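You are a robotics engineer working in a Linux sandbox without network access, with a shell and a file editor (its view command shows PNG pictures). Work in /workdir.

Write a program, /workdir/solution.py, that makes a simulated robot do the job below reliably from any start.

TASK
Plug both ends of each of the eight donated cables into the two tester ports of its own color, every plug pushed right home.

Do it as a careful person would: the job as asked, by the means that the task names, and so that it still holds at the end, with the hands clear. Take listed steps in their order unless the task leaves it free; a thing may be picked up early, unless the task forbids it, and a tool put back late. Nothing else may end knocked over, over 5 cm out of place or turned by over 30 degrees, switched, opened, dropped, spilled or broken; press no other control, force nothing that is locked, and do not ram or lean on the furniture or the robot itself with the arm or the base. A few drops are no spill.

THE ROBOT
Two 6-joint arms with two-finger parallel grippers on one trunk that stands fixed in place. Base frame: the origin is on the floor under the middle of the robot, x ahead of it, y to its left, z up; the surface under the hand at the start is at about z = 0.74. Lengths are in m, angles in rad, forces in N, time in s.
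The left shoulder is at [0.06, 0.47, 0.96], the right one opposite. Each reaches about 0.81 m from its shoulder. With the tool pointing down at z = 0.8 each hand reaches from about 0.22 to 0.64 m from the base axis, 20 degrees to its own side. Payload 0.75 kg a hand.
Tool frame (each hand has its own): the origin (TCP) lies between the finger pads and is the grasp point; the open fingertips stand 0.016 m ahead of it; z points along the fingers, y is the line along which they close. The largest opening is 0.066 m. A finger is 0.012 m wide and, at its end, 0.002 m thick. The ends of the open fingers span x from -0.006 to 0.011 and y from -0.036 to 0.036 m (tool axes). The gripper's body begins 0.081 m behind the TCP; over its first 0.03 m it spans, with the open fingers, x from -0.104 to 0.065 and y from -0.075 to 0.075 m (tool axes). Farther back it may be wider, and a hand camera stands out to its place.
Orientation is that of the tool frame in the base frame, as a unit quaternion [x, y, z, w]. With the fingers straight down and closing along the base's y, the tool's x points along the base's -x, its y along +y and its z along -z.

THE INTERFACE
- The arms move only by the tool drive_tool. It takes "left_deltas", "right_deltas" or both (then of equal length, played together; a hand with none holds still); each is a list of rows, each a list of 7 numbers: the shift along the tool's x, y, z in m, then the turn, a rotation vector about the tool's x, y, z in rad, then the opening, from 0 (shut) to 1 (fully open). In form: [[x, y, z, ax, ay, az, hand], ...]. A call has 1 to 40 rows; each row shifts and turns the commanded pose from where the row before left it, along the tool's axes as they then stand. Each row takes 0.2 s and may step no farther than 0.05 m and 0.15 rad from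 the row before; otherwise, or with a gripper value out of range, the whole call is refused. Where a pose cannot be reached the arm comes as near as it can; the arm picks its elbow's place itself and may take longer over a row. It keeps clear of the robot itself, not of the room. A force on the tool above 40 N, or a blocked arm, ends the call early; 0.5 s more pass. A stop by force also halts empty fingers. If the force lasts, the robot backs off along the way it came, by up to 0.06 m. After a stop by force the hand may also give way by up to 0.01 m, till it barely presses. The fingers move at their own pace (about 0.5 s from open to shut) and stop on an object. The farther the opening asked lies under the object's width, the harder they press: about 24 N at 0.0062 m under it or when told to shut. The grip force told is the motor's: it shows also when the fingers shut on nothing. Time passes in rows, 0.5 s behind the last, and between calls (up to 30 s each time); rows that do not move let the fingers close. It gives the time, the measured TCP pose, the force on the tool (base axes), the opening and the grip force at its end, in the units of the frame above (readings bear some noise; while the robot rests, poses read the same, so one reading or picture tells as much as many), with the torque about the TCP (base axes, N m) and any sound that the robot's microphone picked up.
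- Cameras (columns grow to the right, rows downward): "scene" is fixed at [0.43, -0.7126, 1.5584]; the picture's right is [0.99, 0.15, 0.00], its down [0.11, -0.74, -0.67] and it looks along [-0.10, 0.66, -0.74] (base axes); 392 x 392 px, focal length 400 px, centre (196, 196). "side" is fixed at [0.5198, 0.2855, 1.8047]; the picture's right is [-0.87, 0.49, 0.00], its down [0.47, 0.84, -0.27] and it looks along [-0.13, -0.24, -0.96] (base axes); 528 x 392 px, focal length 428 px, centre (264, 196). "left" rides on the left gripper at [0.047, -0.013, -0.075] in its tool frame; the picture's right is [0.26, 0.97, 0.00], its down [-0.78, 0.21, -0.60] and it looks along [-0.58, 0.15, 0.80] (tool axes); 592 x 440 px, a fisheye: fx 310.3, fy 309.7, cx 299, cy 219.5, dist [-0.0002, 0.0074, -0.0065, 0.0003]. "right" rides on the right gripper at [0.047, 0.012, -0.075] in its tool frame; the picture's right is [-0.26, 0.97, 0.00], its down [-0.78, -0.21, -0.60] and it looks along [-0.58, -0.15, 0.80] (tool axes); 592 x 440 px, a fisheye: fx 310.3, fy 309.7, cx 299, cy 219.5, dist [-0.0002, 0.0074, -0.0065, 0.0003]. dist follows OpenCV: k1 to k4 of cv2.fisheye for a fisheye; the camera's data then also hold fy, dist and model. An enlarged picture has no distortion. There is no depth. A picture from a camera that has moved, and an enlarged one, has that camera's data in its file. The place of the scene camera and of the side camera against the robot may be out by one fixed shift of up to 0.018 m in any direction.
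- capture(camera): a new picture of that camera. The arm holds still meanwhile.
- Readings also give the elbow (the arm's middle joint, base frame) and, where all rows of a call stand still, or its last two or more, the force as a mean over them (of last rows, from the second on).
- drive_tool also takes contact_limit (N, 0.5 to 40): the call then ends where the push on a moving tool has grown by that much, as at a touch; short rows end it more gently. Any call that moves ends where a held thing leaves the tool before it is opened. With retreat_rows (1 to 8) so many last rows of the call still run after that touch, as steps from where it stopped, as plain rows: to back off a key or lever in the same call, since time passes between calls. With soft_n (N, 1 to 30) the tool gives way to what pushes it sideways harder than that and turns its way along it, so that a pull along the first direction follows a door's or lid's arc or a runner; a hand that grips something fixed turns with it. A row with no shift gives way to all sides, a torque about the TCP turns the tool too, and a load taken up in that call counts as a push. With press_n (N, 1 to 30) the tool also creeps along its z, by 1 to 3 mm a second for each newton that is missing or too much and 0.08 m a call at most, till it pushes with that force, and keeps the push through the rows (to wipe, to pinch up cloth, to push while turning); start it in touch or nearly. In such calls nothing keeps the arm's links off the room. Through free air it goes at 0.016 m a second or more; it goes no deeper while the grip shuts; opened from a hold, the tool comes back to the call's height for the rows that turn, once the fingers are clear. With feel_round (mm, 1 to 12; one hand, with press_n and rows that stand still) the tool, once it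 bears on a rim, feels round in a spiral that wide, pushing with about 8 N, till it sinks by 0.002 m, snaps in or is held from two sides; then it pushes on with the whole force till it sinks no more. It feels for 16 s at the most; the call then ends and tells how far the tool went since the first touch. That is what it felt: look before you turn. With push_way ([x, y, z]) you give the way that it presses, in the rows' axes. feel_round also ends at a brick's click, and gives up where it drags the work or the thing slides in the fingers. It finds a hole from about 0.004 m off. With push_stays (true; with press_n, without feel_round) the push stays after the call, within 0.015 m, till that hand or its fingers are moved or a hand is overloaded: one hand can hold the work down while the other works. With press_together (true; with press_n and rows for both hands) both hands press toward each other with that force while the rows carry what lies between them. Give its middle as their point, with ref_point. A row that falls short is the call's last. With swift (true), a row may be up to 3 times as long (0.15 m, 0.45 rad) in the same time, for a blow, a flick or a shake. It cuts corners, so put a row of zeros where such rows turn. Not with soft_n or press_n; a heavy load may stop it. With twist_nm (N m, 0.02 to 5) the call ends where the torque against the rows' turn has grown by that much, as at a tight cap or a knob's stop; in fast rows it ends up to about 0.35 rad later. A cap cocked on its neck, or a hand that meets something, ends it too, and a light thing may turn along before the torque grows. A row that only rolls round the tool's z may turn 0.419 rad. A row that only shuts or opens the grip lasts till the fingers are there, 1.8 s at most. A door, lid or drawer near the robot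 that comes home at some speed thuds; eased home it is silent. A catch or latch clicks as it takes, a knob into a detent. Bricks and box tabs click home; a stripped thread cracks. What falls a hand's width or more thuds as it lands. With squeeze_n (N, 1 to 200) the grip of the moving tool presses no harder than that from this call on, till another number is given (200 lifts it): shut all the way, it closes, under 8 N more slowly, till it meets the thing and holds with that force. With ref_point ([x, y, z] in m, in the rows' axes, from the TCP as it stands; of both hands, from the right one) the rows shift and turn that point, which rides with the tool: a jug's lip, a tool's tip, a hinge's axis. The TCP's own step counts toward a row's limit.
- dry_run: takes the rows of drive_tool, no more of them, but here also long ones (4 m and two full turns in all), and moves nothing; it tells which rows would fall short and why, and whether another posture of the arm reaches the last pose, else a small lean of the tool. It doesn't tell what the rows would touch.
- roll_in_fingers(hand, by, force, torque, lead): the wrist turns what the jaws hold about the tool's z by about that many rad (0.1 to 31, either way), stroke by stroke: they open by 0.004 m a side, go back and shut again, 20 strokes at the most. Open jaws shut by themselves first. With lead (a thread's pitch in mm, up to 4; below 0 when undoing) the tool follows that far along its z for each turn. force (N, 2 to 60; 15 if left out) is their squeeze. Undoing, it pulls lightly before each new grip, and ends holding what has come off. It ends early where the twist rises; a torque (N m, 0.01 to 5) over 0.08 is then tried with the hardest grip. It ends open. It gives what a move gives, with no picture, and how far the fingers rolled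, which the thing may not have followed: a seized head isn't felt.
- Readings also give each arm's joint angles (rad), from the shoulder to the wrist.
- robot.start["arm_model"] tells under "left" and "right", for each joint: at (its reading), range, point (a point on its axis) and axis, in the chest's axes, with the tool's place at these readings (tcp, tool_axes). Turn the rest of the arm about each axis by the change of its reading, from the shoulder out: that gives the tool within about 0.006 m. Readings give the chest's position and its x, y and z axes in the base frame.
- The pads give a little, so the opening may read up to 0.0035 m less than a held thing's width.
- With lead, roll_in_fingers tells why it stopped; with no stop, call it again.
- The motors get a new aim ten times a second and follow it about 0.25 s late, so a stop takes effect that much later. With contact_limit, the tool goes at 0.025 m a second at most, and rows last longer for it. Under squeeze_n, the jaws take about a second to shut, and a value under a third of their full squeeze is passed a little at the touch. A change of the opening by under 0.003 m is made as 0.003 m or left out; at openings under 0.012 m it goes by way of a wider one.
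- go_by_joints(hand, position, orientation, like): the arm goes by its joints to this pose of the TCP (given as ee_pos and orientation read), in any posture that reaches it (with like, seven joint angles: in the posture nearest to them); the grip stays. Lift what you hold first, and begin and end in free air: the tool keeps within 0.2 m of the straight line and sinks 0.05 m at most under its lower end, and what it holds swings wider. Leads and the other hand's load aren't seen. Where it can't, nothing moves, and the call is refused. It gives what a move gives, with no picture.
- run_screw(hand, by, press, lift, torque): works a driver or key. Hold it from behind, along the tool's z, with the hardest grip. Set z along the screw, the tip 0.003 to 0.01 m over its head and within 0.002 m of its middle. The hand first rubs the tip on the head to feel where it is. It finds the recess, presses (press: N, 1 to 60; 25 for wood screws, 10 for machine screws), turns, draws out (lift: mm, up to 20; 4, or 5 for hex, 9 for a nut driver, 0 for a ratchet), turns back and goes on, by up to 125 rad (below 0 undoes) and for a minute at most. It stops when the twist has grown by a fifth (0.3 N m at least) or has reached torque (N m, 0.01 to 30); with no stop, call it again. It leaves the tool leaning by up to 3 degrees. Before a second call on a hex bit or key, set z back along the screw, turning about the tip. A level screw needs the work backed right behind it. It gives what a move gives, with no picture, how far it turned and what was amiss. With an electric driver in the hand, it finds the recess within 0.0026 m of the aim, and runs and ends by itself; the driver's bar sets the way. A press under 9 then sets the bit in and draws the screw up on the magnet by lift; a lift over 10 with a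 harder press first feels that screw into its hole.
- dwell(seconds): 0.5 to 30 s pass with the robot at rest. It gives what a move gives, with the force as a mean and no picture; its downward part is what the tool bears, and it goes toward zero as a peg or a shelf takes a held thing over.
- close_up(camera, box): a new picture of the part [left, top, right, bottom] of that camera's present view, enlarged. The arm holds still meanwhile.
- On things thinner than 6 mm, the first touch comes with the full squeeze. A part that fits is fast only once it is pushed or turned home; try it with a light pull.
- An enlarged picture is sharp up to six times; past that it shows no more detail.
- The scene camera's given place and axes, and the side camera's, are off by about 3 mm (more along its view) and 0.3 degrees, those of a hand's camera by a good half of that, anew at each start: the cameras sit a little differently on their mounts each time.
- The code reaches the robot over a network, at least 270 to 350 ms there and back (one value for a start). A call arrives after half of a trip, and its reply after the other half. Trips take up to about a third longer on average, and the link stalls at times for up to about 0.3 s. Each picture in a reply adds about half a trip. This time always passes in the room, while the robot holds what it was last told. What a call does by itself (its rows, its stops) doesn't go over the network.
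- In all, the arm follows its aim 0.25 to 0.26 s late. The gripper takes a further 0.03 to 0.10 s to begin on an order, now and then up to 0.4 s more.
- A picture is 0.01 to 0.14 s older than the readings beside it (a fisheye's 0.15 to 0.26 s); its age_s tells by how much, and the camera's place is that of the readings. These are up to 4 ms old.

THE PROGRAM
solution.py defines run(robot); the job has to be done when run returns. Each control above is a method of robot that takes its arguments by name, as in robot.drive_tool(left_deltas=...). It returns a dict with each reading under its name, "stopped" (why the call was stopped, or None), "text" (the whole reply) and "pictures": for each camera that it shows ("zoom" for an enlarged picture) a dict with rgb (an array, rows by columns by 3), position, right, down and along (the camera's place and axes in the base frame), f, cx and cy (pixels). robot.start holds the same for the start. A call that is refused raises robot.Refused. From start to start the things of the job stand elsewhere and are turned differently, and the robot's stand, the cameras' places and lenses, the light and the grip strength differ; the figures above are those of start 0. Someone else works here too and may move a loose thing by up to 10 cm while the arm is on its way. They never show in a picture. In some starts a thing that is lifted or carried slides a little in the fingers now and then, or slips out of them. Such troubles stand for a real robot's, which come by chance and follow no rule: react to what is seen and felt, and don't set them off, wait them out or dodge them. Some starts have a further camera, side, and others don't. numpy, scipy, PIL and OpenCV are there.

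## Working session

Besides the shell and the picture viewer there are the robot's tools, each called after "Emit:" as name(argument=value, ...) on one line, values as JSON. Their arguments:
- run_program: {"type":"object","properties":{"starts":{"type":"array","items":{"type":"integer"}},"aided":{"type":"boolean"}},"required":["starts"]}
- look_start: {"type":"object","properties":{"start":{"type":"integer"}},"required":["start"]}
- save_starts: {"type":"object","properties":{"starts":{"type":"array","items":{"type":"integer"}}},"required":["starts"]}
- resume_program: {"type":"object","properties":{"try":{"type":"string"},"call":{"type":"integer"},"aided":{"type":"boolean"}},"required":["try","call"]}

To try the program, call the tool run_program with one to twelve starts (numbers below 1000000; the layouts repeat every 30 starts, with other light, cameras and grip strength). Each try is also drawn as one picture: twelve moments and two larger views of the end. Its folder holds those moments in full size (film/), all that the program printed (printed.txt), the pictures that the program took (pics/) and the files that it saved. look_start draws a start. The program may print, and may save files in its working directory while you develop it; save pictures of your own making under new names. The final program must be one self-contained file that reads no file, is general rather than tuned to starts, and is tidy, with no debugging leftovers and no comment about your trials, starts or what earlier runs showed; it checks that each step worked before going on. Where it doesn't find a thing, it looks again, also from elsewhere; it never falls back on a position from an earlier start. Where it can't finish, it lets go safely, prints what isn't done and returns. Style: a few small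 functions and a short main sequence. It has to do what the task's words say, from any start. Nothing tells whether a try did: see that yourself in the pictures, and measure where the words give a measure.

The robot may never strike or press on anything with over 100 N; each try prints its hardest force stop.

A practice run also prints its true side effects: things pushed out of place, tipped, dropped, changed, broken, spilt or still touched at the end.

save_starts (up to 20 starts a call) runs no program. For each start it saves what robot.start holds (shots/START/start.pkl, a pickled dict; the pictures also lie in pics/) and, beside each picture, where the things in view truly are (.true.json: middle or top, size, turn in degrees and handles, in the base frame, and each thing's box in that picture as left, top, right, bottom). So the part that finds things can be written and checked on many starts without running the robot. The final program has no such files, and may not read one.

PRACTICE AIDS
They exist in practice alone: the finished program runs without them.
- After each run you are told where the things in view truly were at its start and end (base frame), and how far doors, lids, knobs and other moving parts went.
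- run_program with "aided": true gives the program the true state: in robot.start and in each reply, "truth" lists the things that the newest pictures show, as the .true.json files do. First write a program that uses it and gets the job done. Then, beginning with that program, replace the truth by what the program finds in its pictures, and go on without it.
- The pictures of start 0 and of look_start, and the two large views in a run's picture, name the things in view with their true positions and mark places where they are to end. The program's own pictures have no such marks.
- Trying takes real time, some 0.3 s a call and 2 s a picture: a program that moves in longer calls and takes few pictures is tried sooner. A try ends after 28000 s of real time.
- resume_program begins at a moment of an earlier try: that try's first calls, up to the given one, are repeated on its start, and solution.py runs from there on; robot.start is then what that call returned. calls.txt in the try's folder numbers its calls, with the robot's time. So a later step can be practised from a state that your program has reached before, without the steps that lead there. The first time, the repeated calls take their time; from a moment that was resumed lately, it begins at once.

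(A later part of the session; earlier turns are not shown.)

```bash
cd /workdir && ls && wc -l src/*.py && cat src/a_base.py src/d_hand.py
```

```text
__pycache__
core.py
final.py
frozen
pics
runs
shots
solution.py
src
src_v1
src_v2
src_v3
src_v4
src_v5
start0
tools
v
  166 src/a_base.py
  126 src/b_tester.py
   85 src/c_kin.py
  113 src/c_plug.py
   70 src/c_spot.py
  247 src/d_hand.py
  135 src/e_plan.py
  300 src/f_act.py
  337 src/g_job.py
  114 src/y_dev.py
 1693 total
"""Plug both ends of eight cables into the tester ports of their own colour.

All work is done in the tester's frame: origin on the table under the middle of the port face,
x into the tester, y to the left, z up. Each hand camera finds its own pose from the printed face,
which corrects the arm's readings.
"""
from collections import Counter, namedtuple
from itertools import chain

import cv2
import numpy as np
from scipy import ndimage
from scipy.spatial.transform import Rotation

COLOURS = ("red", "blue", "yellow", "green", "orange", "white", "purple", "pink")
HUES = (1, 222, 46, 133, 21, None, 267, 333)
WHITE, PINK, DARK, GREY = 5, 7, 8, 9

TABLE_Z, TABLE_EDGE = 0.74, -0.3
FACE_HALF_LENGTH, FACE_BOTTOM, FACE_TOP = 0.378, 0.0012, 0.1088
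PANEL_PITCH, PORT_OFFSET, PORT_Z = 0.09, 0.0225, 0.0515
PANEL_HALF, BEZEL_HALF = (0.0421, 0.01826), (0.0127, 0.0096)


# ---------------------------------------------------------------- geometry

def pose(position=(0, 0, 0), rotation=np.eye(3)):
    out = np.eye(4)
    out[:3, :3], out[:3, 3] = rotation, position
    return out


def turn(axis, angle):
    return Rotation.from_euler(axis, angle).as_matrix()


def twist(six):
    return pose(six[:3], Rotation.from_rotvec(six[3:6]).as_matrix())


def untwist(matrix):
    return np.r_[matrix[:3, 3], Rotation.from_matrix(matrix[:3, :3]).as_rotvec()]


def inverse(matrix):
    return pose(-matrix[:3, 3] @ matrix[:3, :3], matrix[:3, :3].T)


def between(one, other, share):
    """The pose that lies this share of the straight way from one to the other."""
    spin = untwist(inverse(one) @ other)[3:]
    return pose(one[:3, 3] + share * (other - one)[:3, 3], one[:3, :3] @ Rotation.from_rotvec(share * spin).as_matrix())


def carry(matrix, points):
    return np.asarray(points) @ matrix[:3, :3].T + matrix[:3, 3]


def unit(vectors):
    return vectors / np.maximum(np.linalg.norm(vectors, axis=-1, keepdims=True), 1e-12)


def distance(one, other):
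    return np.linalg.norm(one[:3, 3] - other[:3, 3])


def panel_y(colour):
    return (3.5 - colour) * PANEL_PITCH


def slopes(function, x):
    at = function(x)
    return at, np.transpose([(function(x + 1e-6 * e) - at) / 1e-6 for e in np.eye(len(x))])


def robust_fit(residuals, prior, scale, x, rounds=5):
    """Gauss-Newton from x with a Cauchy loss and a prior covariance about zero; gives the result and its covariance."""
    stiffness = np.linalg.inv(prior)
    for _ in range(rounds):
        r, jac = slopes(residuals, x)
        weight = 1 / (scale ** 2 + r ** 2)
        normal = jac.T @ (jac * weight[:, None]) + stiffness
        x = x - np.linalg.solve(normal, jac.T @ (weight * r) + stiffness @ x)
    return x, np.linalg.inv(normal)


def spread(*sigmas):
    return np.diag(np.hstack(sigmas) ** 2)


# ---------------------------------------------------------------- pictures

class View:
    """A colour-balanced picture with its lens and its pose."""

    def __init__(self, picture, gains=None):
        axes = np.array([picture["right"], picture["down"], picture["along"]], float).T
        self.read = pose(picture["position"], Rotation.from_matrix(axes).as_matrix())
        self.pose = self.read
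        self.focal = np.array([picture["f"], picture.get("fy", picture["f"])], float)
        self.centre = np.array([picture["cx"], picture["cy"]]) - 0.5
        self.dist = np.array(picture["dist"]) if picture.get("model") == "fisheye" else None
        raw = np.asarray(picture["rgb"], np.float32) / 255
        self.gains = grey_gains(raw) if gains is None else gains
        self.rgb = np.minimum(raw * self.gains, np.float32(self.gains.min()))
        self.size = np.array(raw.shape[1::-1])

    def bend(self, angle):
        return 1 + sum(k * angle ** (2 * i + 2) for i, k in enumerate(self.dist))

    def project(self, points, at=None):
        at = self.pose if at is None else at
        d = (np.asarray(points) - at[:3, 3]) @ at[:3, :3]
        if self.dist is None:
            return d[..., :2] / np.maximum(d[..., 2:], 1e-4) * self.focal + self.centre
        radius = np.maximum(np.hypot(d[..., 0], d[..., 1]), 1e-9)
        angle = np.minimum(np.arctan2(radius, d[..., 2]), 1.5)
        return d[..., :2] * (angle * self.bend(angle) / radius)[..., None] * self.focal + self.centre

    def hit(self, pixels, height):
        """Where the rays through these pixels meet the level plane at this height."""
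        flat = (np.asarray(pixels, float) - self.centre) / self.focal
        if self.dist is not None:
            radius = np.maximum(np.linalg.norm(flat, axis=-1, keepdims=True), 1e-9)
            flat = flat * np.tan(radius / self.bend(radius)) / radius
        rays = np.concatenate([flat, np.ones_like(flat[..., :1])], -1) @ self.pose[:3, :3].T
        return self.pose[:3, 3] + rays * (height - self.pose[2, 3]) / rays[..., 2:]

    def inside(self, pixels, margin=2):
        return np.all((pixels >= margin) & (pixels <= self.size - 1 - margin), axis=-1)

    def sample(self, pixels, image=None, how=cv2.INTER_LINEAR):
        pixels = np.asarray(pixels, np.float32)
        return cv2.remap(self.rgb if image is None else image, pixels[..., 0], pixels[..., 1], how)


def grey_gains(rgb):
    top, low = rgb.max(2), rgb.min(2)
    grey = rgb[(low > 0.7 * top) & (top > 0.3) & (top < 0.93)]
    if len(grey) < 500:
        return np.ones(3, np.float32)
    tint = np.median(grey / grey.mean(1, keepdims=True), axis=0)
    return (1 / tint).astype(np.float32)


def classify(rgb):
    """Gives each pixel a cable colour, DARK or GREY. White is left to the caller: it depends on the surroundings."""
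    hue, saturation, value = np.moveaxis(cv2.cvtColor(np.ascontiguousarray(rgb), cv2.COLOR_RGB2HSV), -1, 0)
    labels = np.where(value < 0.3, DARK, GREY).astype(np.uint8)
    vivid = saturation * value > 0.09
    for colour, (below, above, least) in {0: (12, 9, 0.45), 1: (20, 17, 0.35), 2: (11, 18, 0.42), 3: (25, 22, 0.3),
                                          4: (10, 12, 0.52), 6: (20, 22, 0.3), 7: (25, 14, 0.17)}.items():
        off = (hue - HUES[colour] + 180) % 360 - 180
        labels[vivid & (off > -below) & (off < above) & (saturation > least)] = colour
    return labels


def find_steps(signal, width):
    """Strength and sub-sample place of each falling step along the rows of signal."""
    kernel = np.r_[np.ones(width), 0, -np.ones(width)] / width
    drop = ndimage.correlate1d(signal, kernel, axis=1, mode="nearest")
    before, after = np.roll(drop, 1, 1), np.roll(drop, -1, 1)
    peak = (drop >= before) & (drop > after)
    peak[:, :width + 1] = peak[:, -width - 1:] = False
    shift = 0.5 * (before - after) / np.minimum(before + after - 2 * drop, -1e-6)
    return np.where(peak, drop, 0), np.arange(signal.shape[1]) + np.clip(shift, -0.5, 0.5)


# ---------------------------------------------------------------- the arms

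FULL_OPENING, TRAVEL_Z = 0.066, 0.1
FINGERS_DOWN = np.diag([-1.0, 1.0, -1.0])
FORWARD, UP = np.array([1.0, 0, 0]), np.array([0, 0, 1.0])
READY = np.array([0.3, 0.2, 1.4, 0, 1.2, 0.3])
STIFFNESS = np.array([80, 230, 220, 60, 60, 20.0])
FRICTION = np.array([0.005, 0.013, 0.009, 0.004, 0.004, 0.004])
SAG = np.array([0, -0.006, 0, 0, 0, 0])
MOST_LAG = 0.125
RUN_UP = np.array([0.016, 0.044, 0.028, 0.016, 0.016, 0.016])
PAD = np.array([0.003, 0, 0.0135])
FINGER_TIPS = np.array([(x, y, 0.0175) for x in (0.001, 0.008) for y in (-0.012, 0.012)])
FINGER_POINTS = np.array([(0.001 - 0.027 * t, y * (0.016 + 0.019 * t), 0.0175 - 0.072 * t)
                          for t in np.linspace(0.15, 1, 9) for y in (-1, 1)])
BODY_POINTS = np.array([(x, y, z) for x in np.linspace(-0.104, 0.065, 18) for y in (-0.075, 0, 0.075) for z in (-0.081, -0.11, -0.14)])
GUARD_POINTS = np.array([(0.068 * t * k, y * (0.047 + 0.033 * min(1, 1.3 * t)) * (1 - 0.75 * k * t), 0.015 - 0.096 * t - back)
                         for t in np.linspace(0, 1, 7) for y in (-1, 1) for k in (0, 1) for back in (0, 0.02)]
                        + [(0.04, 0, -0.14)])
STAND_FRONT, STAND_TOP = 0.181, 0.843


class Setback(Exception):
    """A step didn't work out; the hand lets go and the job goes on from a fresh look."""


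class Mirage(Setback):
    """What was taken for a plug from afar isn't there."""


class Jam(Setback):
    """The fingers didn't get down beside a plug."""


def tool_pose(position, yaw=0.0, tilt=0.0):
    """The fingers point down, leaning forward by tilt, with the camera behind them."""
    return pose(position, turn("z", yaw) @ turn("y", -tilt) @ FINGERS_DOWN)


def shifted(where, shift):
    return pose(shift) @ where


def at_height(where, height):
    return shifted(where, UP * (height - where[2, 3]))


def is_clear(tool):
    """Whether the hand keeps off the tester and the table, and its body off the plugs that are in."""
    x, y, z = carry(tool, np.vstack([FINGER_POINTS, BODY_POINTS])).T
    blocked = (x > -0.003) & (z < FACE_TOP + 0.003)
    blocked[len(FINGER_POINTS):] |= ((x > -0.045) & (z < PORT_Z + 0.014))[len(FINGER_POINTS):]
    return z.min() > 0.004 and not np.any(blocked & (abs(y) < FACE_HALF_LENGTH + 0.01))


def is_off_stand(read):
    """Whether the robot lets the hand come to this pose (base frame), so near to its own stand."""
    x, _, z = carry(read, GUARD_POINTS).T
    return not np.any((x < STAND_FRONT) & (z < STAND_TOP))


def is_upright(angles):
    """Whether the wrist is bent its usual way."""
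    return angles[4] > 0.18 and abs(angles[3]) < (1.1 if angles[2] > 2.2 else 1.7)


class Hand:
    """One arm, its camera and the plug that it holds.

    Poses are in the tester's frame, but for read and aim, which are the robot's own, and held, which is in the tool's.
    """

    def __init__(self, robot, side, filled):
        self.robot, self.side, self.filled, self.chain = robot, side, filled, Chain(robot.start, side)
        self.sign = 1 if side == "left" else -1
        self.snapped = self.parked = False
        self.plug = self.held = None
        self.bias, self.efforts = 0.0003, {}
        self.take(robot.start)
        self.aim, self.opening = self.read, FULL_OPENING
        self.view, self.seen_from = self.find_tester(), self.angles
        self.calibration = Calibration(self.chain, self.view)
        self.calibration.learn(self.view, self.angles)

    def find_tester(self):
        """A view of the tester with its pose set; the camera is swung about till the tester shows."""
        reply = self.robot.start
        for lean, spin in ((-0.3, 0), (0, 0.4), (0, -0.8), (0.5, 0), (0, 0.8), (-0.2, -0.4)):
            view = View(reply["pictures"][self.side])
            if locate_tester(view) > 60:
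                return view
            self.drive([np.array([0, 0, 0, 0, lean, spin]) / 8] * 8)
            reply = self.robot.capture(camera=self.side)
        raise Setback("the tester can't be found")

    def take(self, reply):
        self.reply = reply
        self.read = pose(reply[self.side + "_ee_pos"], Rotation.from_quat(reply[self.side + "_orientation"]).as_matrix())
        self.angles = self.chain.solve(self.read, np.array(reply[self.side + "_joint angles"])[self.chain.used])[0]
        self.width, self.wrench = reply[self.side + "_width"], np.r_[reply[self.side + "_force"], reply[self.side + "_torque"]]
        self.snapped |= any(line.startswith("heard") and "snap" in line for line in reply["text"].splitlines())

    @property
    def pose(self):
        return self.calibration.tool(self.angles)

    def angles_for(self, target, near=None):
        return self.calibration.angles(target, self.angles if near is None else near)[0]

    def effort(self, tool):
        """How hard a pose is to work in: chiefly the joints' friction as a force at the tool."""
        if not is_clear(tool):
            return np.inf
        angles, miss = self.calibration.angles(tool, READY)
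        read, jac = self.chain.forward(angles)
        if miss > 1e-4 or not is_upright(angles) or not is_off_stand(read) or angles[2] > 2.8 or abs(angles[5]) > 2.9:
            return np.inf
        levers = np.linalg.norm(np.linalg.pinv(jac)[:, :3], axis=1)
        return levers @ (STIFFNESS * FRICTION) + 30 * max(0, 0.45 - angles[4])

    def first_easy(self, tools):
        return min(tools, key=lambda tool: min(self.effort(tool), 1000) // 35)

    def drive(self, steps, **options):
        """Gives the reason if the move was stopped."""
        self.parked = False
        for first in range(0, len(steps), 40):
            rows = [[float(v) for v in (*step, self.opening / FULL_OPENING)] for step in steps[first:first + 40]]
            self.take(self.robot.drive_tool(**{self.side + "_deltas": rows}, **options))
            for row in rows:
                self.aim = self.aim @ twist(row)
            if self.reply["stopped"] or any(words in self.reply["text"] for words in ("out of reach", "now the measured one")):
                self.aim = self.read
                break
        return self.reply["stopped"]

    def command(self, *postures, stride=0.025, rest=1, **options):
        """Sends the tool along straight lines through the poses of these joint angles."""
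        now, steps = self.aim, []
        for angles in postures:
            target = self.chain.forward(angles)[0]
            count = int(max(distance(now, target) / stride, np.linalg.norm(untwist(inverse(now) @ target)[3:]) / 0.1)) + 1
            line = [between(now, target, share) for share in np.linspace(0, 1, count + 1)]
            steps += [untwist(inverse(one) @ other) for one, other in zip(line, line[1:])]
            now = target
        return self.drive(steps + [np.zeros(6)] * rest, **options)

    def bear(self, goal, **options):
        """Commands a posture beyond what the tool touches, but no farther than the joints take without a stop."""
        before, force = self.read, np.linalg.norm(self.wrench[:3])
        stopped = self.command(self.angles + np.clip(goal - self.angles, -MOST_LAG, MOST_LAG), **options)
        if not stopped and force > 24 and np.linalg.norm(self.wrench[:3]) < 6 and distance(before, self.read) < 0.003:
            self.aim, stopped = self.read, "the robot has eased off by itself"
        return stopped

    def follow(self, *postures, **options):
        if self.command(*postures, **options):
            raise Setback(self.reply["stopped"])

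    def path(self, start, target):
        """Postures that lead straight to target. Where the wrist would flip over on the way, it turns evenly instead."""
        goal = self.angles_for(target, start)
        if abs(goal - start).max() > 0.5:
            goal = min((self.calibration.angles(target, near) for near in (READY, start)),
                       key=lambda solved: (solved[1] > 1e-4, not is_upright(solved[0])))[0]
        shares = np.linspace(0, 1, int(abs(goal - start)[3:].max() / 0.25) + 2)[1:-1]
        line = [(between(self.calibration.tool(start), target, share), start + share * (goal - start)) for share in shares]
        straight = [(self.angles_for(tool, even), even) for tool, even in line]
        if all(is_upright(angles) and abs(angles - even).max() < 0.5 for angles, even in straight):
            return [goal]
        print("   even path", np.round(start, 2), np.round(goal, 2))  #DEV
        return [self.angles_for(pose(tool[:3, 3], self.calibration.tool(even)[:3, :3]), even) for tool, even in line] + [goal]

    def move(self, *targets, **options):
        """Goes through these poses to within some millimetres, leading each joint by its usual friction."""
        postures = [self.angles]
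        for target in targets:
            postures += self.path(postures[-1], target)
        self.follow(*(angles + SAG + FRICTION * np.clip((angles - last) / 0.004, -1, 1)
                      for last, angles in zip(postures, postures[1:])), **options)
        if self.misses(targets[-1]) > 0.008:  #DEV
            print("   missed by %.0f" % (1000 * self.misses(targets[-1])), LOG["calls"], self.reply["text"].split("time_s")[0][:300])  #DEV
        if self.misses(targets[-1]) > 0.025:
            raise Setback("the arm fell short")

    def bring(self, *places, stride=0.015):
        """Takes the held plug through these poses."""
        self.move(*(place @ inverse(self.held) for place in places), stride=stride)

    def straighten(self, target):
        """Goes to target by the joints, into the usual posture."""
        angles = self.angles_for(target, READY)
        tool, like = self.chain.forward(angles)[0], np.zeros(7)
        like[self.chain.used] = angles
        self.take(self.robot.go_by_joints(hand=self.side, position=tool[:3, 3].tolist(), like=like.tolist(),
                                          orientation=Rotation.from_matrix(tool[:3, :3]).as_quat().tolist()))
        self.aim = tool
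        self.travel(target)

    def travel(self, target):
        """Goes to target over everything that lies or hangs in front of the tester.

        What it misses by in free air shows how the robot's commanded pose has drifted from aim.
        """
        self.move(*(at_height(end, TRAVEL_Z) for end in (self.pose, target) if end[2, 3] < TRAVEL_Z - 0.02), target)
        drift = self.angles - self.angles_for(target)
        self.aim = self.chain.forward(self.chain.solve(self.aim, self.angles)[0] + 0.4 * drift)[0]

    def misses(self, target):
        return np.linalg.norm(untwist(inverse(target) @ self.pose) * (1, 1, 1, 0.04, 0.04, 0.04))

    def arrive(self, target, way, tolerance, tries=4):
        """Comes to target along way, again and again, till the joints' friction is made up for.

        Gives the joint lead that does so.
        """
        goal = self.angles_for(target)
        signs = np.sign(self.angles_for(shifted(target, 0.003 * way), goal) - goal)
        lead, run_up = SAG + FRICTION * signs, RUN_UP * signs
        for _ in range(tries):
            self.follow(goal + lead - run_up, goal + lead, stride=0.01, soft_n=30)
            lead = lead + goal - self.angles
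            if self.misses(target) < tolerance:
                break
        return lead

    def grip(self, opening):
        self.opening = opening
        self.drive([np.zeros(6)] * 3)

    def look(self):
        self.view, self.seen_from = View(self.robot.capture(camera=self.side)["pictures"][self.side]), self.angles
        self.calibration.learn(self.view, self.angles)
        return self.view

    def look_at(self, point, half):
        """An enlarged picture of what lies within half (m) of the point."""
        view = self.view
        camera = self.pose @ inverse(self.calibration.tool(self.seen_from)) @ view.pose
        size = min(half * view.focal[0] / np.linalg.norm(point - camera[:3, 3]), 200)
        centre = np.clip(view.project(point, camera), size, view.size - size)
        box = [int(v) for v in np.r_[centre - size, centre + size]]
        zoom = View(self.robot.close_up(camera=self.side, box=box)["pictures"]["zoom"], view.gains)
        zoom.pose = self.calibration.camera(zoom, self.angles)
        return zoom
```

```bash
cd /workdir && cat src/e_plan.py src/f_act.py
```

```text
# ---------------------------------------------------------------- planning

Plug = namedtuple("Plug", "colour kind where")
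Port = namedtuple("Port", "colour side")
TILTS = np.radians(np.arange(10, 46, 5))
ALL_TILTS = np.radians([-30, -20, -10, 0, 7, 15, 22, 30, 40])
ON_BODY, ON_SLEEVE = -0.002, -HALF_BODY - 0.007
LANE_HALF, LOOP_X, BACK_X = 0.05, -0.19, -0.215
HARDEST = 90


def ports_of(colour):
    return [Port(colour, 1), Port(colour, -1)]


def port_pose(port):
    return pose([0, panel_y(port.colour) + port.side * PORT_OFFSET, PORT_Z])


def port_kind(port):
    return PORT_KINDS[port.colour][port.side < 0]


def seated(port, depth=None, roll=0.0, yaw=0.0, droop=0.0):
    """The pose of a port's plug with its tip this deep in; right home if no depth is given."""
    tip = port_kind(port).tip
    return (port_pose(port) @ twist([0, 0, 0, 0, -droop, yaw])
            @ pose([(tip if depth is None else depth) - tip - HALF_BODY, 0, 0], turn("x", roll)))


def tip_of(where, port):
    """Where the tip of a plug is, from the mouth of its port."""
    return carry(inverse(port_pose(port)) @ where, [HALF_BODY + port_kind(port).tip, 0, 0])


def heading(where):
    return np.arctan2(where[1, 0], where[0, 0])


def top_up(where, kind):
    """The pose, rolled about the plug's axis so that its z leaves the side that is most nearly on top."""
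    roll = np.arctan2(where[2, 1], where[2, 2])
    return where @ pose(rotation=turn("x", -roll if kind.round else -np.pi / 2 * round(roll / (np.pi / 2))))


def hold(tilt, along=ON_BODY):
    """The tool's pose in the frame of a plug that lies between the pads."""
    return tool_pose([along, 0, 0], 0, tilt) @ pose(-PAD)


def grip_pose(where, tilt, along=ON_BODY):
    tool = where @ hold(tilt, along)
    return shifted(tool, where[:3, 2] / where[2, 2] * max(0, 0.0015 - carry(tool, FINGER_TIPS)[:, 2].min()))


def in_lane(points, colour):
    """Whether a plug there would lie under this colour's cable once that is plugged in."""
    return (abs(points[..., 1] - panel_y(colour)) < LANE_HALF) & (points[..., 0] > LOOP_X)


def sweeps(plug, other):
    """Whether this plug's cable would drag the other plug along on its way to its lane."""
    way = panel_y(plug.colour) - plug.where[1, 3]
    ahead, aside, _ = carry(inverse(plug.where), other.where[:3, 3])
    return (abs(way) > 0.06 and other.where[0, 3] > LOOP_X and ahead < 0.03 and np.sign(way) * aside > -0.008
            and way * (panel_y(plug.colour) - other.where[1, 3]) > 0 and abs(heading(plug.where)) < 1.2)


def port_efforts(hand, port, holding=hold):
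    """For each tilt of the fingers, the least effort of pushing the plug in and the roll that gives it."""
    rolls = np.radians([0, -12, 12, -24, 24] if port_kind(port).round or holding is not hold else [0])
    return [min((hand.effort(seated(port, None, roll) @ holding(tilt)) + 6 * abs(roll) + 3 * abs(tilt - 0.4), roll)
                for roll in rolls) for tilt in TILTS]


def grip_effort(hand, where, tilt, along=ON_BODY):
    """The effort of holding a plug on the table; more, the deeper the fingers' flanks reach into the plugs that are in."""
    tool = grip_pose(where, tilt, along)
    points = [port_pose(port)[:3, 3] - x * FORWARD for port in hand.filled for x in np.linspace(0.005, 0.07, 8)]
    x, y, z = carry(inverse(tool), np.reshape(points, (-1, 3))).T
    return hand.effort(tool) + 3000 * np.minimum(0.031 - 0.42 * z - abs(y), 0.02 - 0.35 * z - abs(x - 0.002)).max(initial=0)


def can_carry(hand, where, place, tilt, along=ON_BODY):
    """Whether the arm keeps a good posture while it turns a plug from one pose to the other."""
    shares = np.linspace(0, 1, int(abs(heading(inverse(where) @ place)) / 0.35) + 2)[1:-1]
    return all(hand.effort(at_height(between(where, place, share), 0.02) @ hold(tilt, along)) < np.inf for share in shares)


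def plan_insertion(hand, where, port):
    """The effort, tilt and roll with which this hand best takes a plug and pushes it in."""
    options = sorted((max(effort, 0.75 * grip_effort(hand, where, tilt)) + 0.2 * effort, tilt, roll)
                     for tilt, (effort, roll) in zip(TILTS, hand.efforts[port]) if effort < np.inf)
    return next((option for option in options if option[0] < np.inf and can_carry(hand, where, seated(port, -0.045), option[1])),
                (np.inf, 0, 0))


def skewed(where, skew):
    """The pose, turned by skew toward the straight ahead."""
    return pose(where[:3, 3], turn("z", -np.sign(heading(where)) * skew) @ where[:3, :3])


def plan_handling(hand, where, place=None, along=ON_BODY):
    """The effort, tilt and skew with which this hand best takes a plug and lays it down at place.

    Fingers that stand askew turn the plug as they shut.
    """
    laying = [0 if place is None else grip_effort(hand, place, tilt, along) for tilt in ALL_TILTS]
    options = sorted((max(grip_effort(hand, skewed(where, skew), tilt, along), 1.5 * other - 15) + 3 * abs(tilt - 0.2) + 40 * skew, tilt, skew)
                     for skew in (0, 0.4, 0.8) for tilt, other in zip(ALL_TILTS, laying) if other < np.inf)
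    return next(((effort, tilt, skew) for effort, tilt, skew in options
                 if effort < HARDEST and (place is None or can_carry(hand, skewed(where, skew), place, tilt, along))), (HARDEST, 0, 0))


def half_width(kind, along):
    return 0.0045 if along < -HALF_BODY else kind.width / 2


def finger_gaps(table, plug, along):
    """How much of the table is free on the left and on the right of a plug, where the fingers come down."""
    gaps = np.arange(0.0015, 0.0121, 0.0005)
    x, y = np.meshgrid(along + np.linspace(-0.007, 0.006, 14), half_width(plug.kind, along) + gaps)
    taken = [table.read(table.things, carry(plug.where, np.dstack([x, side * y, 0 * x]))).mean(1) > 0.2 for side in (1, -1)]
    return np.array([gaps[np.argmax(np.r_[row[:-1], True])] for row in taken])


def plan_grip(table, plug, jammed):
    """The place along a plug where the fingers have the most room; on its sleeve only if its body is hemmed in."""
    costs = {ON_BODY: 0, -0.005: 0.4, 0.001: 0.4, -0.008: 1, ON_SLEEVE: -100 if jammed else 7}
    for along in costs:
        gaps = finger_gaps(table, plug, along)
        costs[along] += np.sum((500 * np.maximum(0.0085 - gaps, 0)) ** 2 + 15 * (gaps < 0.005))
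    return min(costs, key=costs.get)


# ---------------------------------------------------------------- seeing a plug closely

RESTING = [0.005, 0.005, 1e-4, 1e-4, 1e-4, 0.15]
LOOSE = [0.005, 0.005, 0.003, 0.3, 0.15, 0.15]
JUST_TAKEN = [0.001, 0.001, 0.0004, 0.003, 0.01, 0.003]
FIRM = [0.0005, 0.0003, 0.0005, 0.003, 0.1, 0.003]
SLID = [0.003, 0.001, 0.0015, 0.003, 0.1, 0.003]
LEVEL_IN_PORT = [0.004, 0.0004, 0.0004, 0.001, 0.005, 0.05]
SETTLED_IN_PORT = [0.003, 0.0002, 0.0002, 0.001, 0.03, 0.05]
ASKEW_IN_PORT = [0.004, 0.0004, 0.0004, 0.03, 0.1, 0.1]
FINE = (0.003, 0.0015, 0.001)


def best(fits):
    return max(fits, key=lambda fit: fit[1])


def identify(zoom, plug):
    """The kind and pose of a plug that fit the picture best, and how well; lying flat is preferred."""
    fits = []
    for kind in dict.fromkeys(PORT_KINDS[plug.colour]):
        trials = [(0, RESTING, 0.06)] + [(roll, LOOSE, 0) for roll in ((0,) if kind.round else (0, -0.7, 0.7, 1.57))]
        for roll, slack, bonus in trials:
            height = max(abs(np.sin(roll)) * kind.width, np.cos(roll) * kind.height) / 2
            start = pose(zoom.hit(zoom.project(plug.where[:3, 3]), height), turn("z", heading(plug.where)) @ turn("x", roll))
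            where, share = fit_plug([zoom], plug.colour, kind, start, slack, (0.005, *FINE))
            sunk = max(0, -0.001 - carry(where, body_points(kind))[:, 2].min())
            fits.append((Plug(plug.colour, kind, where), share + bonus - 40 * sunk))
    print("  fits", np.round([f[1] for f in fits], 2))  #DEV
    return best(fits)


def points_backward(zoom, plug):
    """Whether the cable shows at the end that was taken for the tip."""
    axis = np.outer([1, -1], np.linspace(0.022, 0.027, 8))[..., None] * FORWARD
    front, rear = colour_signal(zoom.sample(zoom.project(carry(plug.where, axis))), plug.colour).mean(1)
    return front > 1.2 * max(rear, 0.04)


def inspect(hand, plug):
    """Looks at a plug from just above it; gives it as it truly lies and what else lies around it."""
    hovers = [(shifted(tool_pose(plug.where[:3, 3], heading(plug.where) * share, tilt) @ pose([0, 0, -0.08]),
                       UP * 0.08 * (1 - np.cos(tilt))), 10 * (1 - share) + 8 * abs(tilt - 0.25))
              for share in (1, 0.5, 0) for tilt in ALL_TILTS]
    hover, ease = best((hover, -hand.effort(hover) - cost) for hover, cost in hovers)
    if ease == -np.inf:
        raise Setback("the plug is out of reach")
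    hand.opening = 0.05
    hand.travel(hover)
    table = TableMap(hand.look())
    near = [where for _, where in spot_plugs(table, plug.colour) if distance(where, plug.where) < 0.02]
    zoom = hand.look_at(plug.where[:3, 3], 0.036)
    seen, share = identify(zoom, plug)
    if share < 0.87:
        starts = near[:1] + [seen.where @ pose(x * FORWARD) for x in (-0.006, 0, 0.006)]
        seen, share = best([(seen, share)] + [identify(zoom, plug._replace(where=where)) for where in starts])
    if points_backward(zoom, seen):
        seen, share = identify(zoom, seen._replace(where=seen.where @ pose(rotation=turn("z", np.pi))))
    print("  inspect", seen.kind.name, fmt(seen.where), "share %.2f" % share)  #DEV
    draw(seen.kind, seen.where)  #DEV
    if share < 0.45:
        raise Mirage(plug)
    for part in (body_points(seen.kind), SLEEVE):
        table.erase(hand.view, carry(seen.where, part))
    return seen._replace(where=top_up(seen.where, seen.kind)), table


def measure(hand, slack):
    """Finds where the held plug sits between the fingers now; it may have slid or swung there."""
    expected = hand.pose @ hand.held
    zoom = hand.look_at(expected[:3, 3], 0.03)

    def fit(start, slack):
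        return fit_plug([zoom], hand.plug.colour, hand.plug.kind, start, slack, FINE, "ends")

    where, share = fit(expected, slack)
    if share < 0.25 or distance(where, expected) > 0.002:
        where, share = best([(where, share + 0.02)] + [fit(expected @ twist([x, 0, 0, 0, pitch, 0]), SLID)
                                                       for x in (0, -0.004, 0.004, -0.008, 0.008) for pitch in (0, -0.25, 0.25)])
    draw(hand.plug.kind, expected, where)  #DEV
    print("  measure", fmt(inverse(expected) @ where), "share %.2f" % share)  #DEV
    if share < 0.19:
        raise Setback("the plug doesn't show in the fingers")
    hand.held = inverse(hand.pose) @ where


def fit_in_port(views, port, slack, droops=(0,)):
    """The pose of the plug that sticks in a port, and the share of its outline that shows it."""
    kind = port_kind(port)
    return best(fit_plug(views, port.colour, kind, seated(port, depth, 0, yaw, droop), slack, FINE, "rear", HALF_BODY + kind.tip - depth)
                for depth in np.arange(kind.tip, -0.004, -0.003) for yaw in (0, -0.12, 0.12, -0.25, 0.25) for droop in droops)


def shortfall(zoom, port):
    """How far the plug in a port is from being right home; infinite if the port is empty."""
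    where, share = fit_in_port([zoom], port, LEVEL_IN_PORT)
    where = fit_plug([zoom], port.colour, port_kind(port), where, SETTLED_IN_PORT, FINE[1:], "ends", HALF_BODY)[0]
    print("  port", port.side, fmt(inverse(seated(port)) @ where), "share %.2f" % share)  #DEV
    return -carry(where, HALF_BODY * FORWARD)[0] if share > 0.14 else np.inf


def view_panel(hand, colour):
    hand.opening = FULL_OPENING
    hand.travel(hand.first_easy([tool_pose([-0.1, panel_y(colour), 0.14], 0, tilt) for tilt in TILTS[1:]]))
    hand.look()
    return hand.look_at(np.array([-0.02, panel_y(colour), PORT_Z]), 0.05)


# ---------------------------------------------------------------- moving a plug

LIFT, PAD_GIVE = 0.018, 0.0011


def pick(hand, plug, table, tilt, skew, along):
    """Brings the open fingers down on either side of a plug, clear of its neighbours, and shuts them."""
    left, right = np.clip((finger_gaps(table, plug, along) - 0.0025) / 2, 0.0015, 0.0045)
    where = skewed(plug.where, skew)
    tool = grip_pose(where @ pose([0, (left - right) / 2, 0]), tilt, along)
    hand.opening = 2 * half_width(plug.kind, along) / np.cos(skew) + 0.012 * np.tan(skew) + left + right
    hand.move(shifted(tool @ pose([0, 0, -0.028]), 0.03 * UP), tool @ pose([0, 0, -0.028]))
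    lead = hand.arrive(tool @ pose([0, 0, -0.019]), tool[:3, 2], 0.0008, 3)
    hand.command(hand.angles_for(tool) + lead, stride=0.005, soft_n=30, contact_limit=15)
    print("  at grip", fmt(inverse(tool) @ hand.pose), hand.reply["stopped"])  #DEV
    if hand.misses(tool) > 0.007:
        raise Jam(plug)
    hand.grip(0.0)
    print("  width %.1f of %.1f" % (1000 * hand.width, 1000 * plug.kind.width), "along", 1000 * along, "gaps", 1000 * finger_gaps(table, plug, along))  #DEV
    if hand.width < 0.002:
        raise Setback("the fingers missed the plug")
    held = inverse(hand.pose) @ where
    hand.plug = plug
    hand.held = pose(held[:3, 3] * (1, 0, 1), FINGERS_DOWN @ turn("y", -np.arctan2(-held[2, 0], -held[0, 0])))


def route(hand, goal, shut_lanes, hop=0.0):
    """Poses that take the held plug low over the table to goal, passing plugged cables at their far end.

    On a long last stretch it rises to the height hop, so as not to shove loose cables ahead of it.
    """
    start = hand.pose @ hand.held
    way = [at_height(start, max(start[2, 3] + 0.008, goal[2, 3]))]
    if any(in_lane(np.linspace(start[:3, 3], goal[:3, 3], 30), colour).any() for colour in shut_lanes):
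        x = min(start[0, 3], LOOP_X + 0.02)
        height = max(way[0][2, 3], 0.045 if x > LOOP_X - 0.01 else 0)
        way = [at_height(start, height), pose([x, start[1, 3], height], start[:3, :3]), pose([x, goal[1, 3], height], goal[:3, :3])]
    if hop and distance(way[-1], goal) > 0.07:
        way += [at_height(between(way[-1], goal, share), hop) for share in (0.3, 0.95)]
    return way + [goal]


def let_go(hand):
    hand.plug = None
    hand.grip(min(max(hand.width + 0.009, 0.018), FULL_OPENING))
    back = hand.pose @ pose([0, 0, -0.02])
    hand.move(back, at_height(back, max(TRAVEL_Z, back[2, 3] + 0.02)))


def lay(hand, place, shut_lanes):
    """Sets the held plug down; a flat one that was taken standing on its edge is tipped over."""
    kind = hand.plug.kind
    if not kind.round and abs(hand.width + PAD_GIVE - kind.height) < 0.0006:
        place = shifted(place, 0.01 * UP)
        tipped = (place @ pose(rotation=turn("x", roll)) for roll in (0.85, -0.85))
        place = next((other for other in tipped if hand.effort(other @ inverse(hand.held)) < 80), place)
    lowest = carry(place @ inverse(hand.held), FINGER_TIPS)[:, 2].min()
    hand.bring(*route(hand, shifted(place, UP * LIFT), shut_lanes), shifted(place, UP * max(0.0005, 0.002 - lowest)))
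    let_go(hand)


# ---------------------------------------------------------------- plugging in

STEP, ENTERED, MOST_FORCE, PRESS_FORCE, SHOVE_FORCE = 0.002, 0.003, 28, 33, 35
AIMS = np.array([(0, 0, 0), (0, 0.0006, -0.0008), (0, -0.0006, 0.0008), (0, 0.0006, 0.0008), (0, -0.0006, -0.0008)])
WIGGLES = np.array([(0, 3, 0), (0, -3, 0), (0, 4.5, 0), (0, -4.5, 0), (0, 0, 5), (0, 0, -5), (0, 3, 0), (0, -3, 0)])


def tip_offset(hand, port):
    return tip_of(hand.pose @ hand.held, port)


def axis_of(hand, port, roll, aside):
    """The tool's pose as a function of the held plug's depth in the port."""
    return lambda depth: shifted(seated(port, depth, roll), aside) @ inverse(hand.held)


def strain(hand, force):
    """How far the joints have to be led for the tool to push with this force."""
    return hand.read[:3, :3] @ hand.pose[:3, :3].T @ force @ hand.chain.forward(hand.angles)[1][:3] / STIFFNESS


def approach(hand, port, roll, aside):
    """Lines the tip up just before the mouth; gives the joint lead that keeps it moving straight."""
    axis = axis_of(hand, port, roll, aside)
    hand.move(axis(-0.02))
    hand.look()
    for _ in range(3):
        lead = hand.arrive(axis(-0.008), FORWARD, 0.0005, 2)
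        for depth in (-0.005, -0.003, -0.0015):
            goal = hand.angles_for(axis(depth))
            hand.follow(goal + lead, stride=0.003, soft_n=30)
            lead = lead + 0.5 * (goal - hand.angles)
        print("   near", np.round(1000 * (tip_offset(hand, port) - aside), 1))  #DEV
        if np.linalg.norm((tip_offset(hand, port) - aside)[1:]) < 0.0007:
            break
    return lead


def push(hand, port, roll, aside, lead, first_force=8, overshoot=0.002):
    """Pushes straight in, by short steps and with growing force, till the plug snaps home, sticks or slips.

    A tip that sticks at the mouth is wiggled.
    """
    axis, force, trim, wiggles = axis_of(hand, port, roll, aside), 0.0, np.zeros(6), 0
    offset, sideways = tip_offset(hand, port) - aside, np.zeros(3)
    trace = ""  #DEV
    for _ in range(50):
        depth = offset[0]
        trim = 0.8 * trim + 0.3 * (hand.angles_for(axis(depth)) - hand.angles)
        goal = hand.angles_for(axis(depth + STEP)) + lead + trim + strain(hand, force * FORWARD + sideways)
        if hand.bear(goal, stride=0.003, soft_n=30):
            print("  push" + trace, "SNAP" if hand.snapped else "no", "STOPPED", hand.reply["stopped"])  #DEV
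            return
        offset = tip_offset(hand, port) - aside
        trace += " %.1f,%.1f,%.1f@%d/%d%s" % (*(1000 * tip_offset(hand, port)), force, np.linalg.norm(hand.wrench[:3]), "w" * bool(sideways.any()))  #DEV
        limit = max(first_force, min(6000 * offset[0] - 1, MOST_FORCE)) if offset[0] > -0.0015 else 4
        stuck = force >= limit and offset[0] - depth < 0.0004
        if (hand.snapped or offset[0] > port_kind(port).tip + overshoot or abs(offset[1:]).max() > 0.004
                or np.linalg.norm(hand.wrench[:3]) > 37 or (stuck and (abs(offset[0]) > ENTERED or wiggles == len(WIGGLES)))):
            break
        sideways, wiggles = (WIGGLES[wiggles], wiggles + 1) if stuck else (np.zeros(3), wiggles)
        force = np.clip(force + 1500 * (0.0015 - offset[0] + depth), 0, limit) * (force > 0 or offset[0] > -0.001 or offset[0] - depth < 0.0002)
    print("  push" + trace, "SNAP" if hand.snapped else "no")  #DEV
    here = hand.angles_for(axis(offset[0]))
    hand.command(here + lead - FRICTION * np.sign(hand.angles_for(axis(offset[0] + STEP)) - here) + trim, stride=0.003, soft_n=30)


def insert(hand, port, roll, shut_lanes):
    """Brings the held plug to its port, pushes it in as far as it goes and lets go."""
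    if abs(hand.width + PAD_GIVE - hand.plug.kind.width) > 0.0008:
        raise Setback("the fingers don't hold the plug by its sides")
    measure(hand, JUST_TAKEN)
    low = at_height(seated(port, -0.025 if hand.held[2, 0] < 0.5 else -0.045), 0.021)
    hand.bring(*route(hand, low, shut_lanes, 0.055))
    for aim in AIMS:
        hand.look()
        measure(hand, FIRM)
        if hand.effort(seated(port, None, roll) @ inverse(hand.held)) > 60:
            raise Setback("the plug has swung in the fingers")
        hand.snapped, aside = False, aim + (0, hand.bias, 0)
        push(hand, port, roll, aside, approach(hand, port, roll, aside))
        if hand.snapped:
            hand.bias += 0.35 * (np.clip(tip_offset(hand, port)[1], -0.001, 0.0013) - hand.bias)
        if hand.snapped or tip_offset(hand, port)[0] > ENTERED:
            return let_go(hand)
        hand.bring(seated(port, -0.015, roll), low, stride=0.006)
    raise Setback("the plug won't go in")


def hold_sleeve(tilt):
    return hold(tilt, ON_SLEEVE) @ pose([0.002, 0, 0.006])


def shove(hand, port, axis, lead):
    """One brisk push of bounded force, for a plug that a slow one doesn't move."""
    goal = hand.angles_for(axis(tip_offset(hand, port)[0] + 0.004)) + lead + strain(hand, SHOVE_FORCE * FORWARD)
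    stopped = hand.bear(goal, stride=0.03, rest=2)
    print("  shove", np.round(1000 * tip_offset(hand, port), 1), np.round(hand.wrench[:3]), "SNAP" if hand.snapped else "no", stopped)  #DEV
    if not stopped:
        hand.follow(hand.angles + SAG, stride=0.01, soft_n=30)


def press_home(hand, port, zoom):
    """Straightens a plug that is part of the way in and pushes it from behind its shoulder, where the fingers can't slip."""
    (effort, roll), tilt = min(zip(port_efforts(hand, port, hold_sleeve), TILTS))
    if effort == np.inf:
        raise Setback("the port is out of reach")
    where = fit_in_port([zoom], port, LEVEL_IN_PORT)[0]
    hand.opening = 0.05
    hand.travel(at_height(seated(port, tip_of(where, port)[0] - 0.03, roll) @ hold_sleeve(tilt), TRAVEL_Z))
    hand.look()
    where, share = fit_in_port([zoom, hand.look_at(where[:3, 3], 0.035)], port, ASKEW_IN_PORT, (0, 0.15))
    draw(port_kind(port), where)  #DEV
    print("  askew", fmt(inverse(seated(port)) @ where), np.round(1000 * tip_of(where, port), 1), "share %.2f" % share)  #DEV
    straight = seated(port, tip_of(where, port)[0], roll)
    tool = shifted(straight, carry(where, ON_SLEEVE * FORWARD) - carry(straight, ON_SLEEVE * FORWARD)) @ hold_sleeve(tilt)
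    hand.opening, behind = 0.024, shifted(tool, -0.008 * FORWARD)
    hand.move(at_height(behind, TRAVEL_Z), behind)
    lead = hand.arrive(tool, FORWARD, 0.0008, 3)
    hand.grip(0.0)
    print("  press width %.1f" % (1000 * hand.width), "tilt %d" % np.degrees(tilt), fmt(inverse(tool) @ hand.pose))  #DEV
    hand.held, hand.snapped = inverse(hold_sleeve(tilt)), False
    if 0.002 < hand.width < 0.0095:
        hand.follow(hand.angles_for(straight @ hold_sleeve(tilt)) + lead, stride=0.003, soft_n=30)
        aside = np.array([0, hand.bias, 0])
        push(hand, port, roll, aside, lead, PRESS_FORCE, 0.01)
        if not hand.snapped and abs(tip_offset(hand, port)[1:]).max() < 0.004:
            shove(hand, port, axis_of(hand, port, roll, aside), lead)
    let_go(hand)
```

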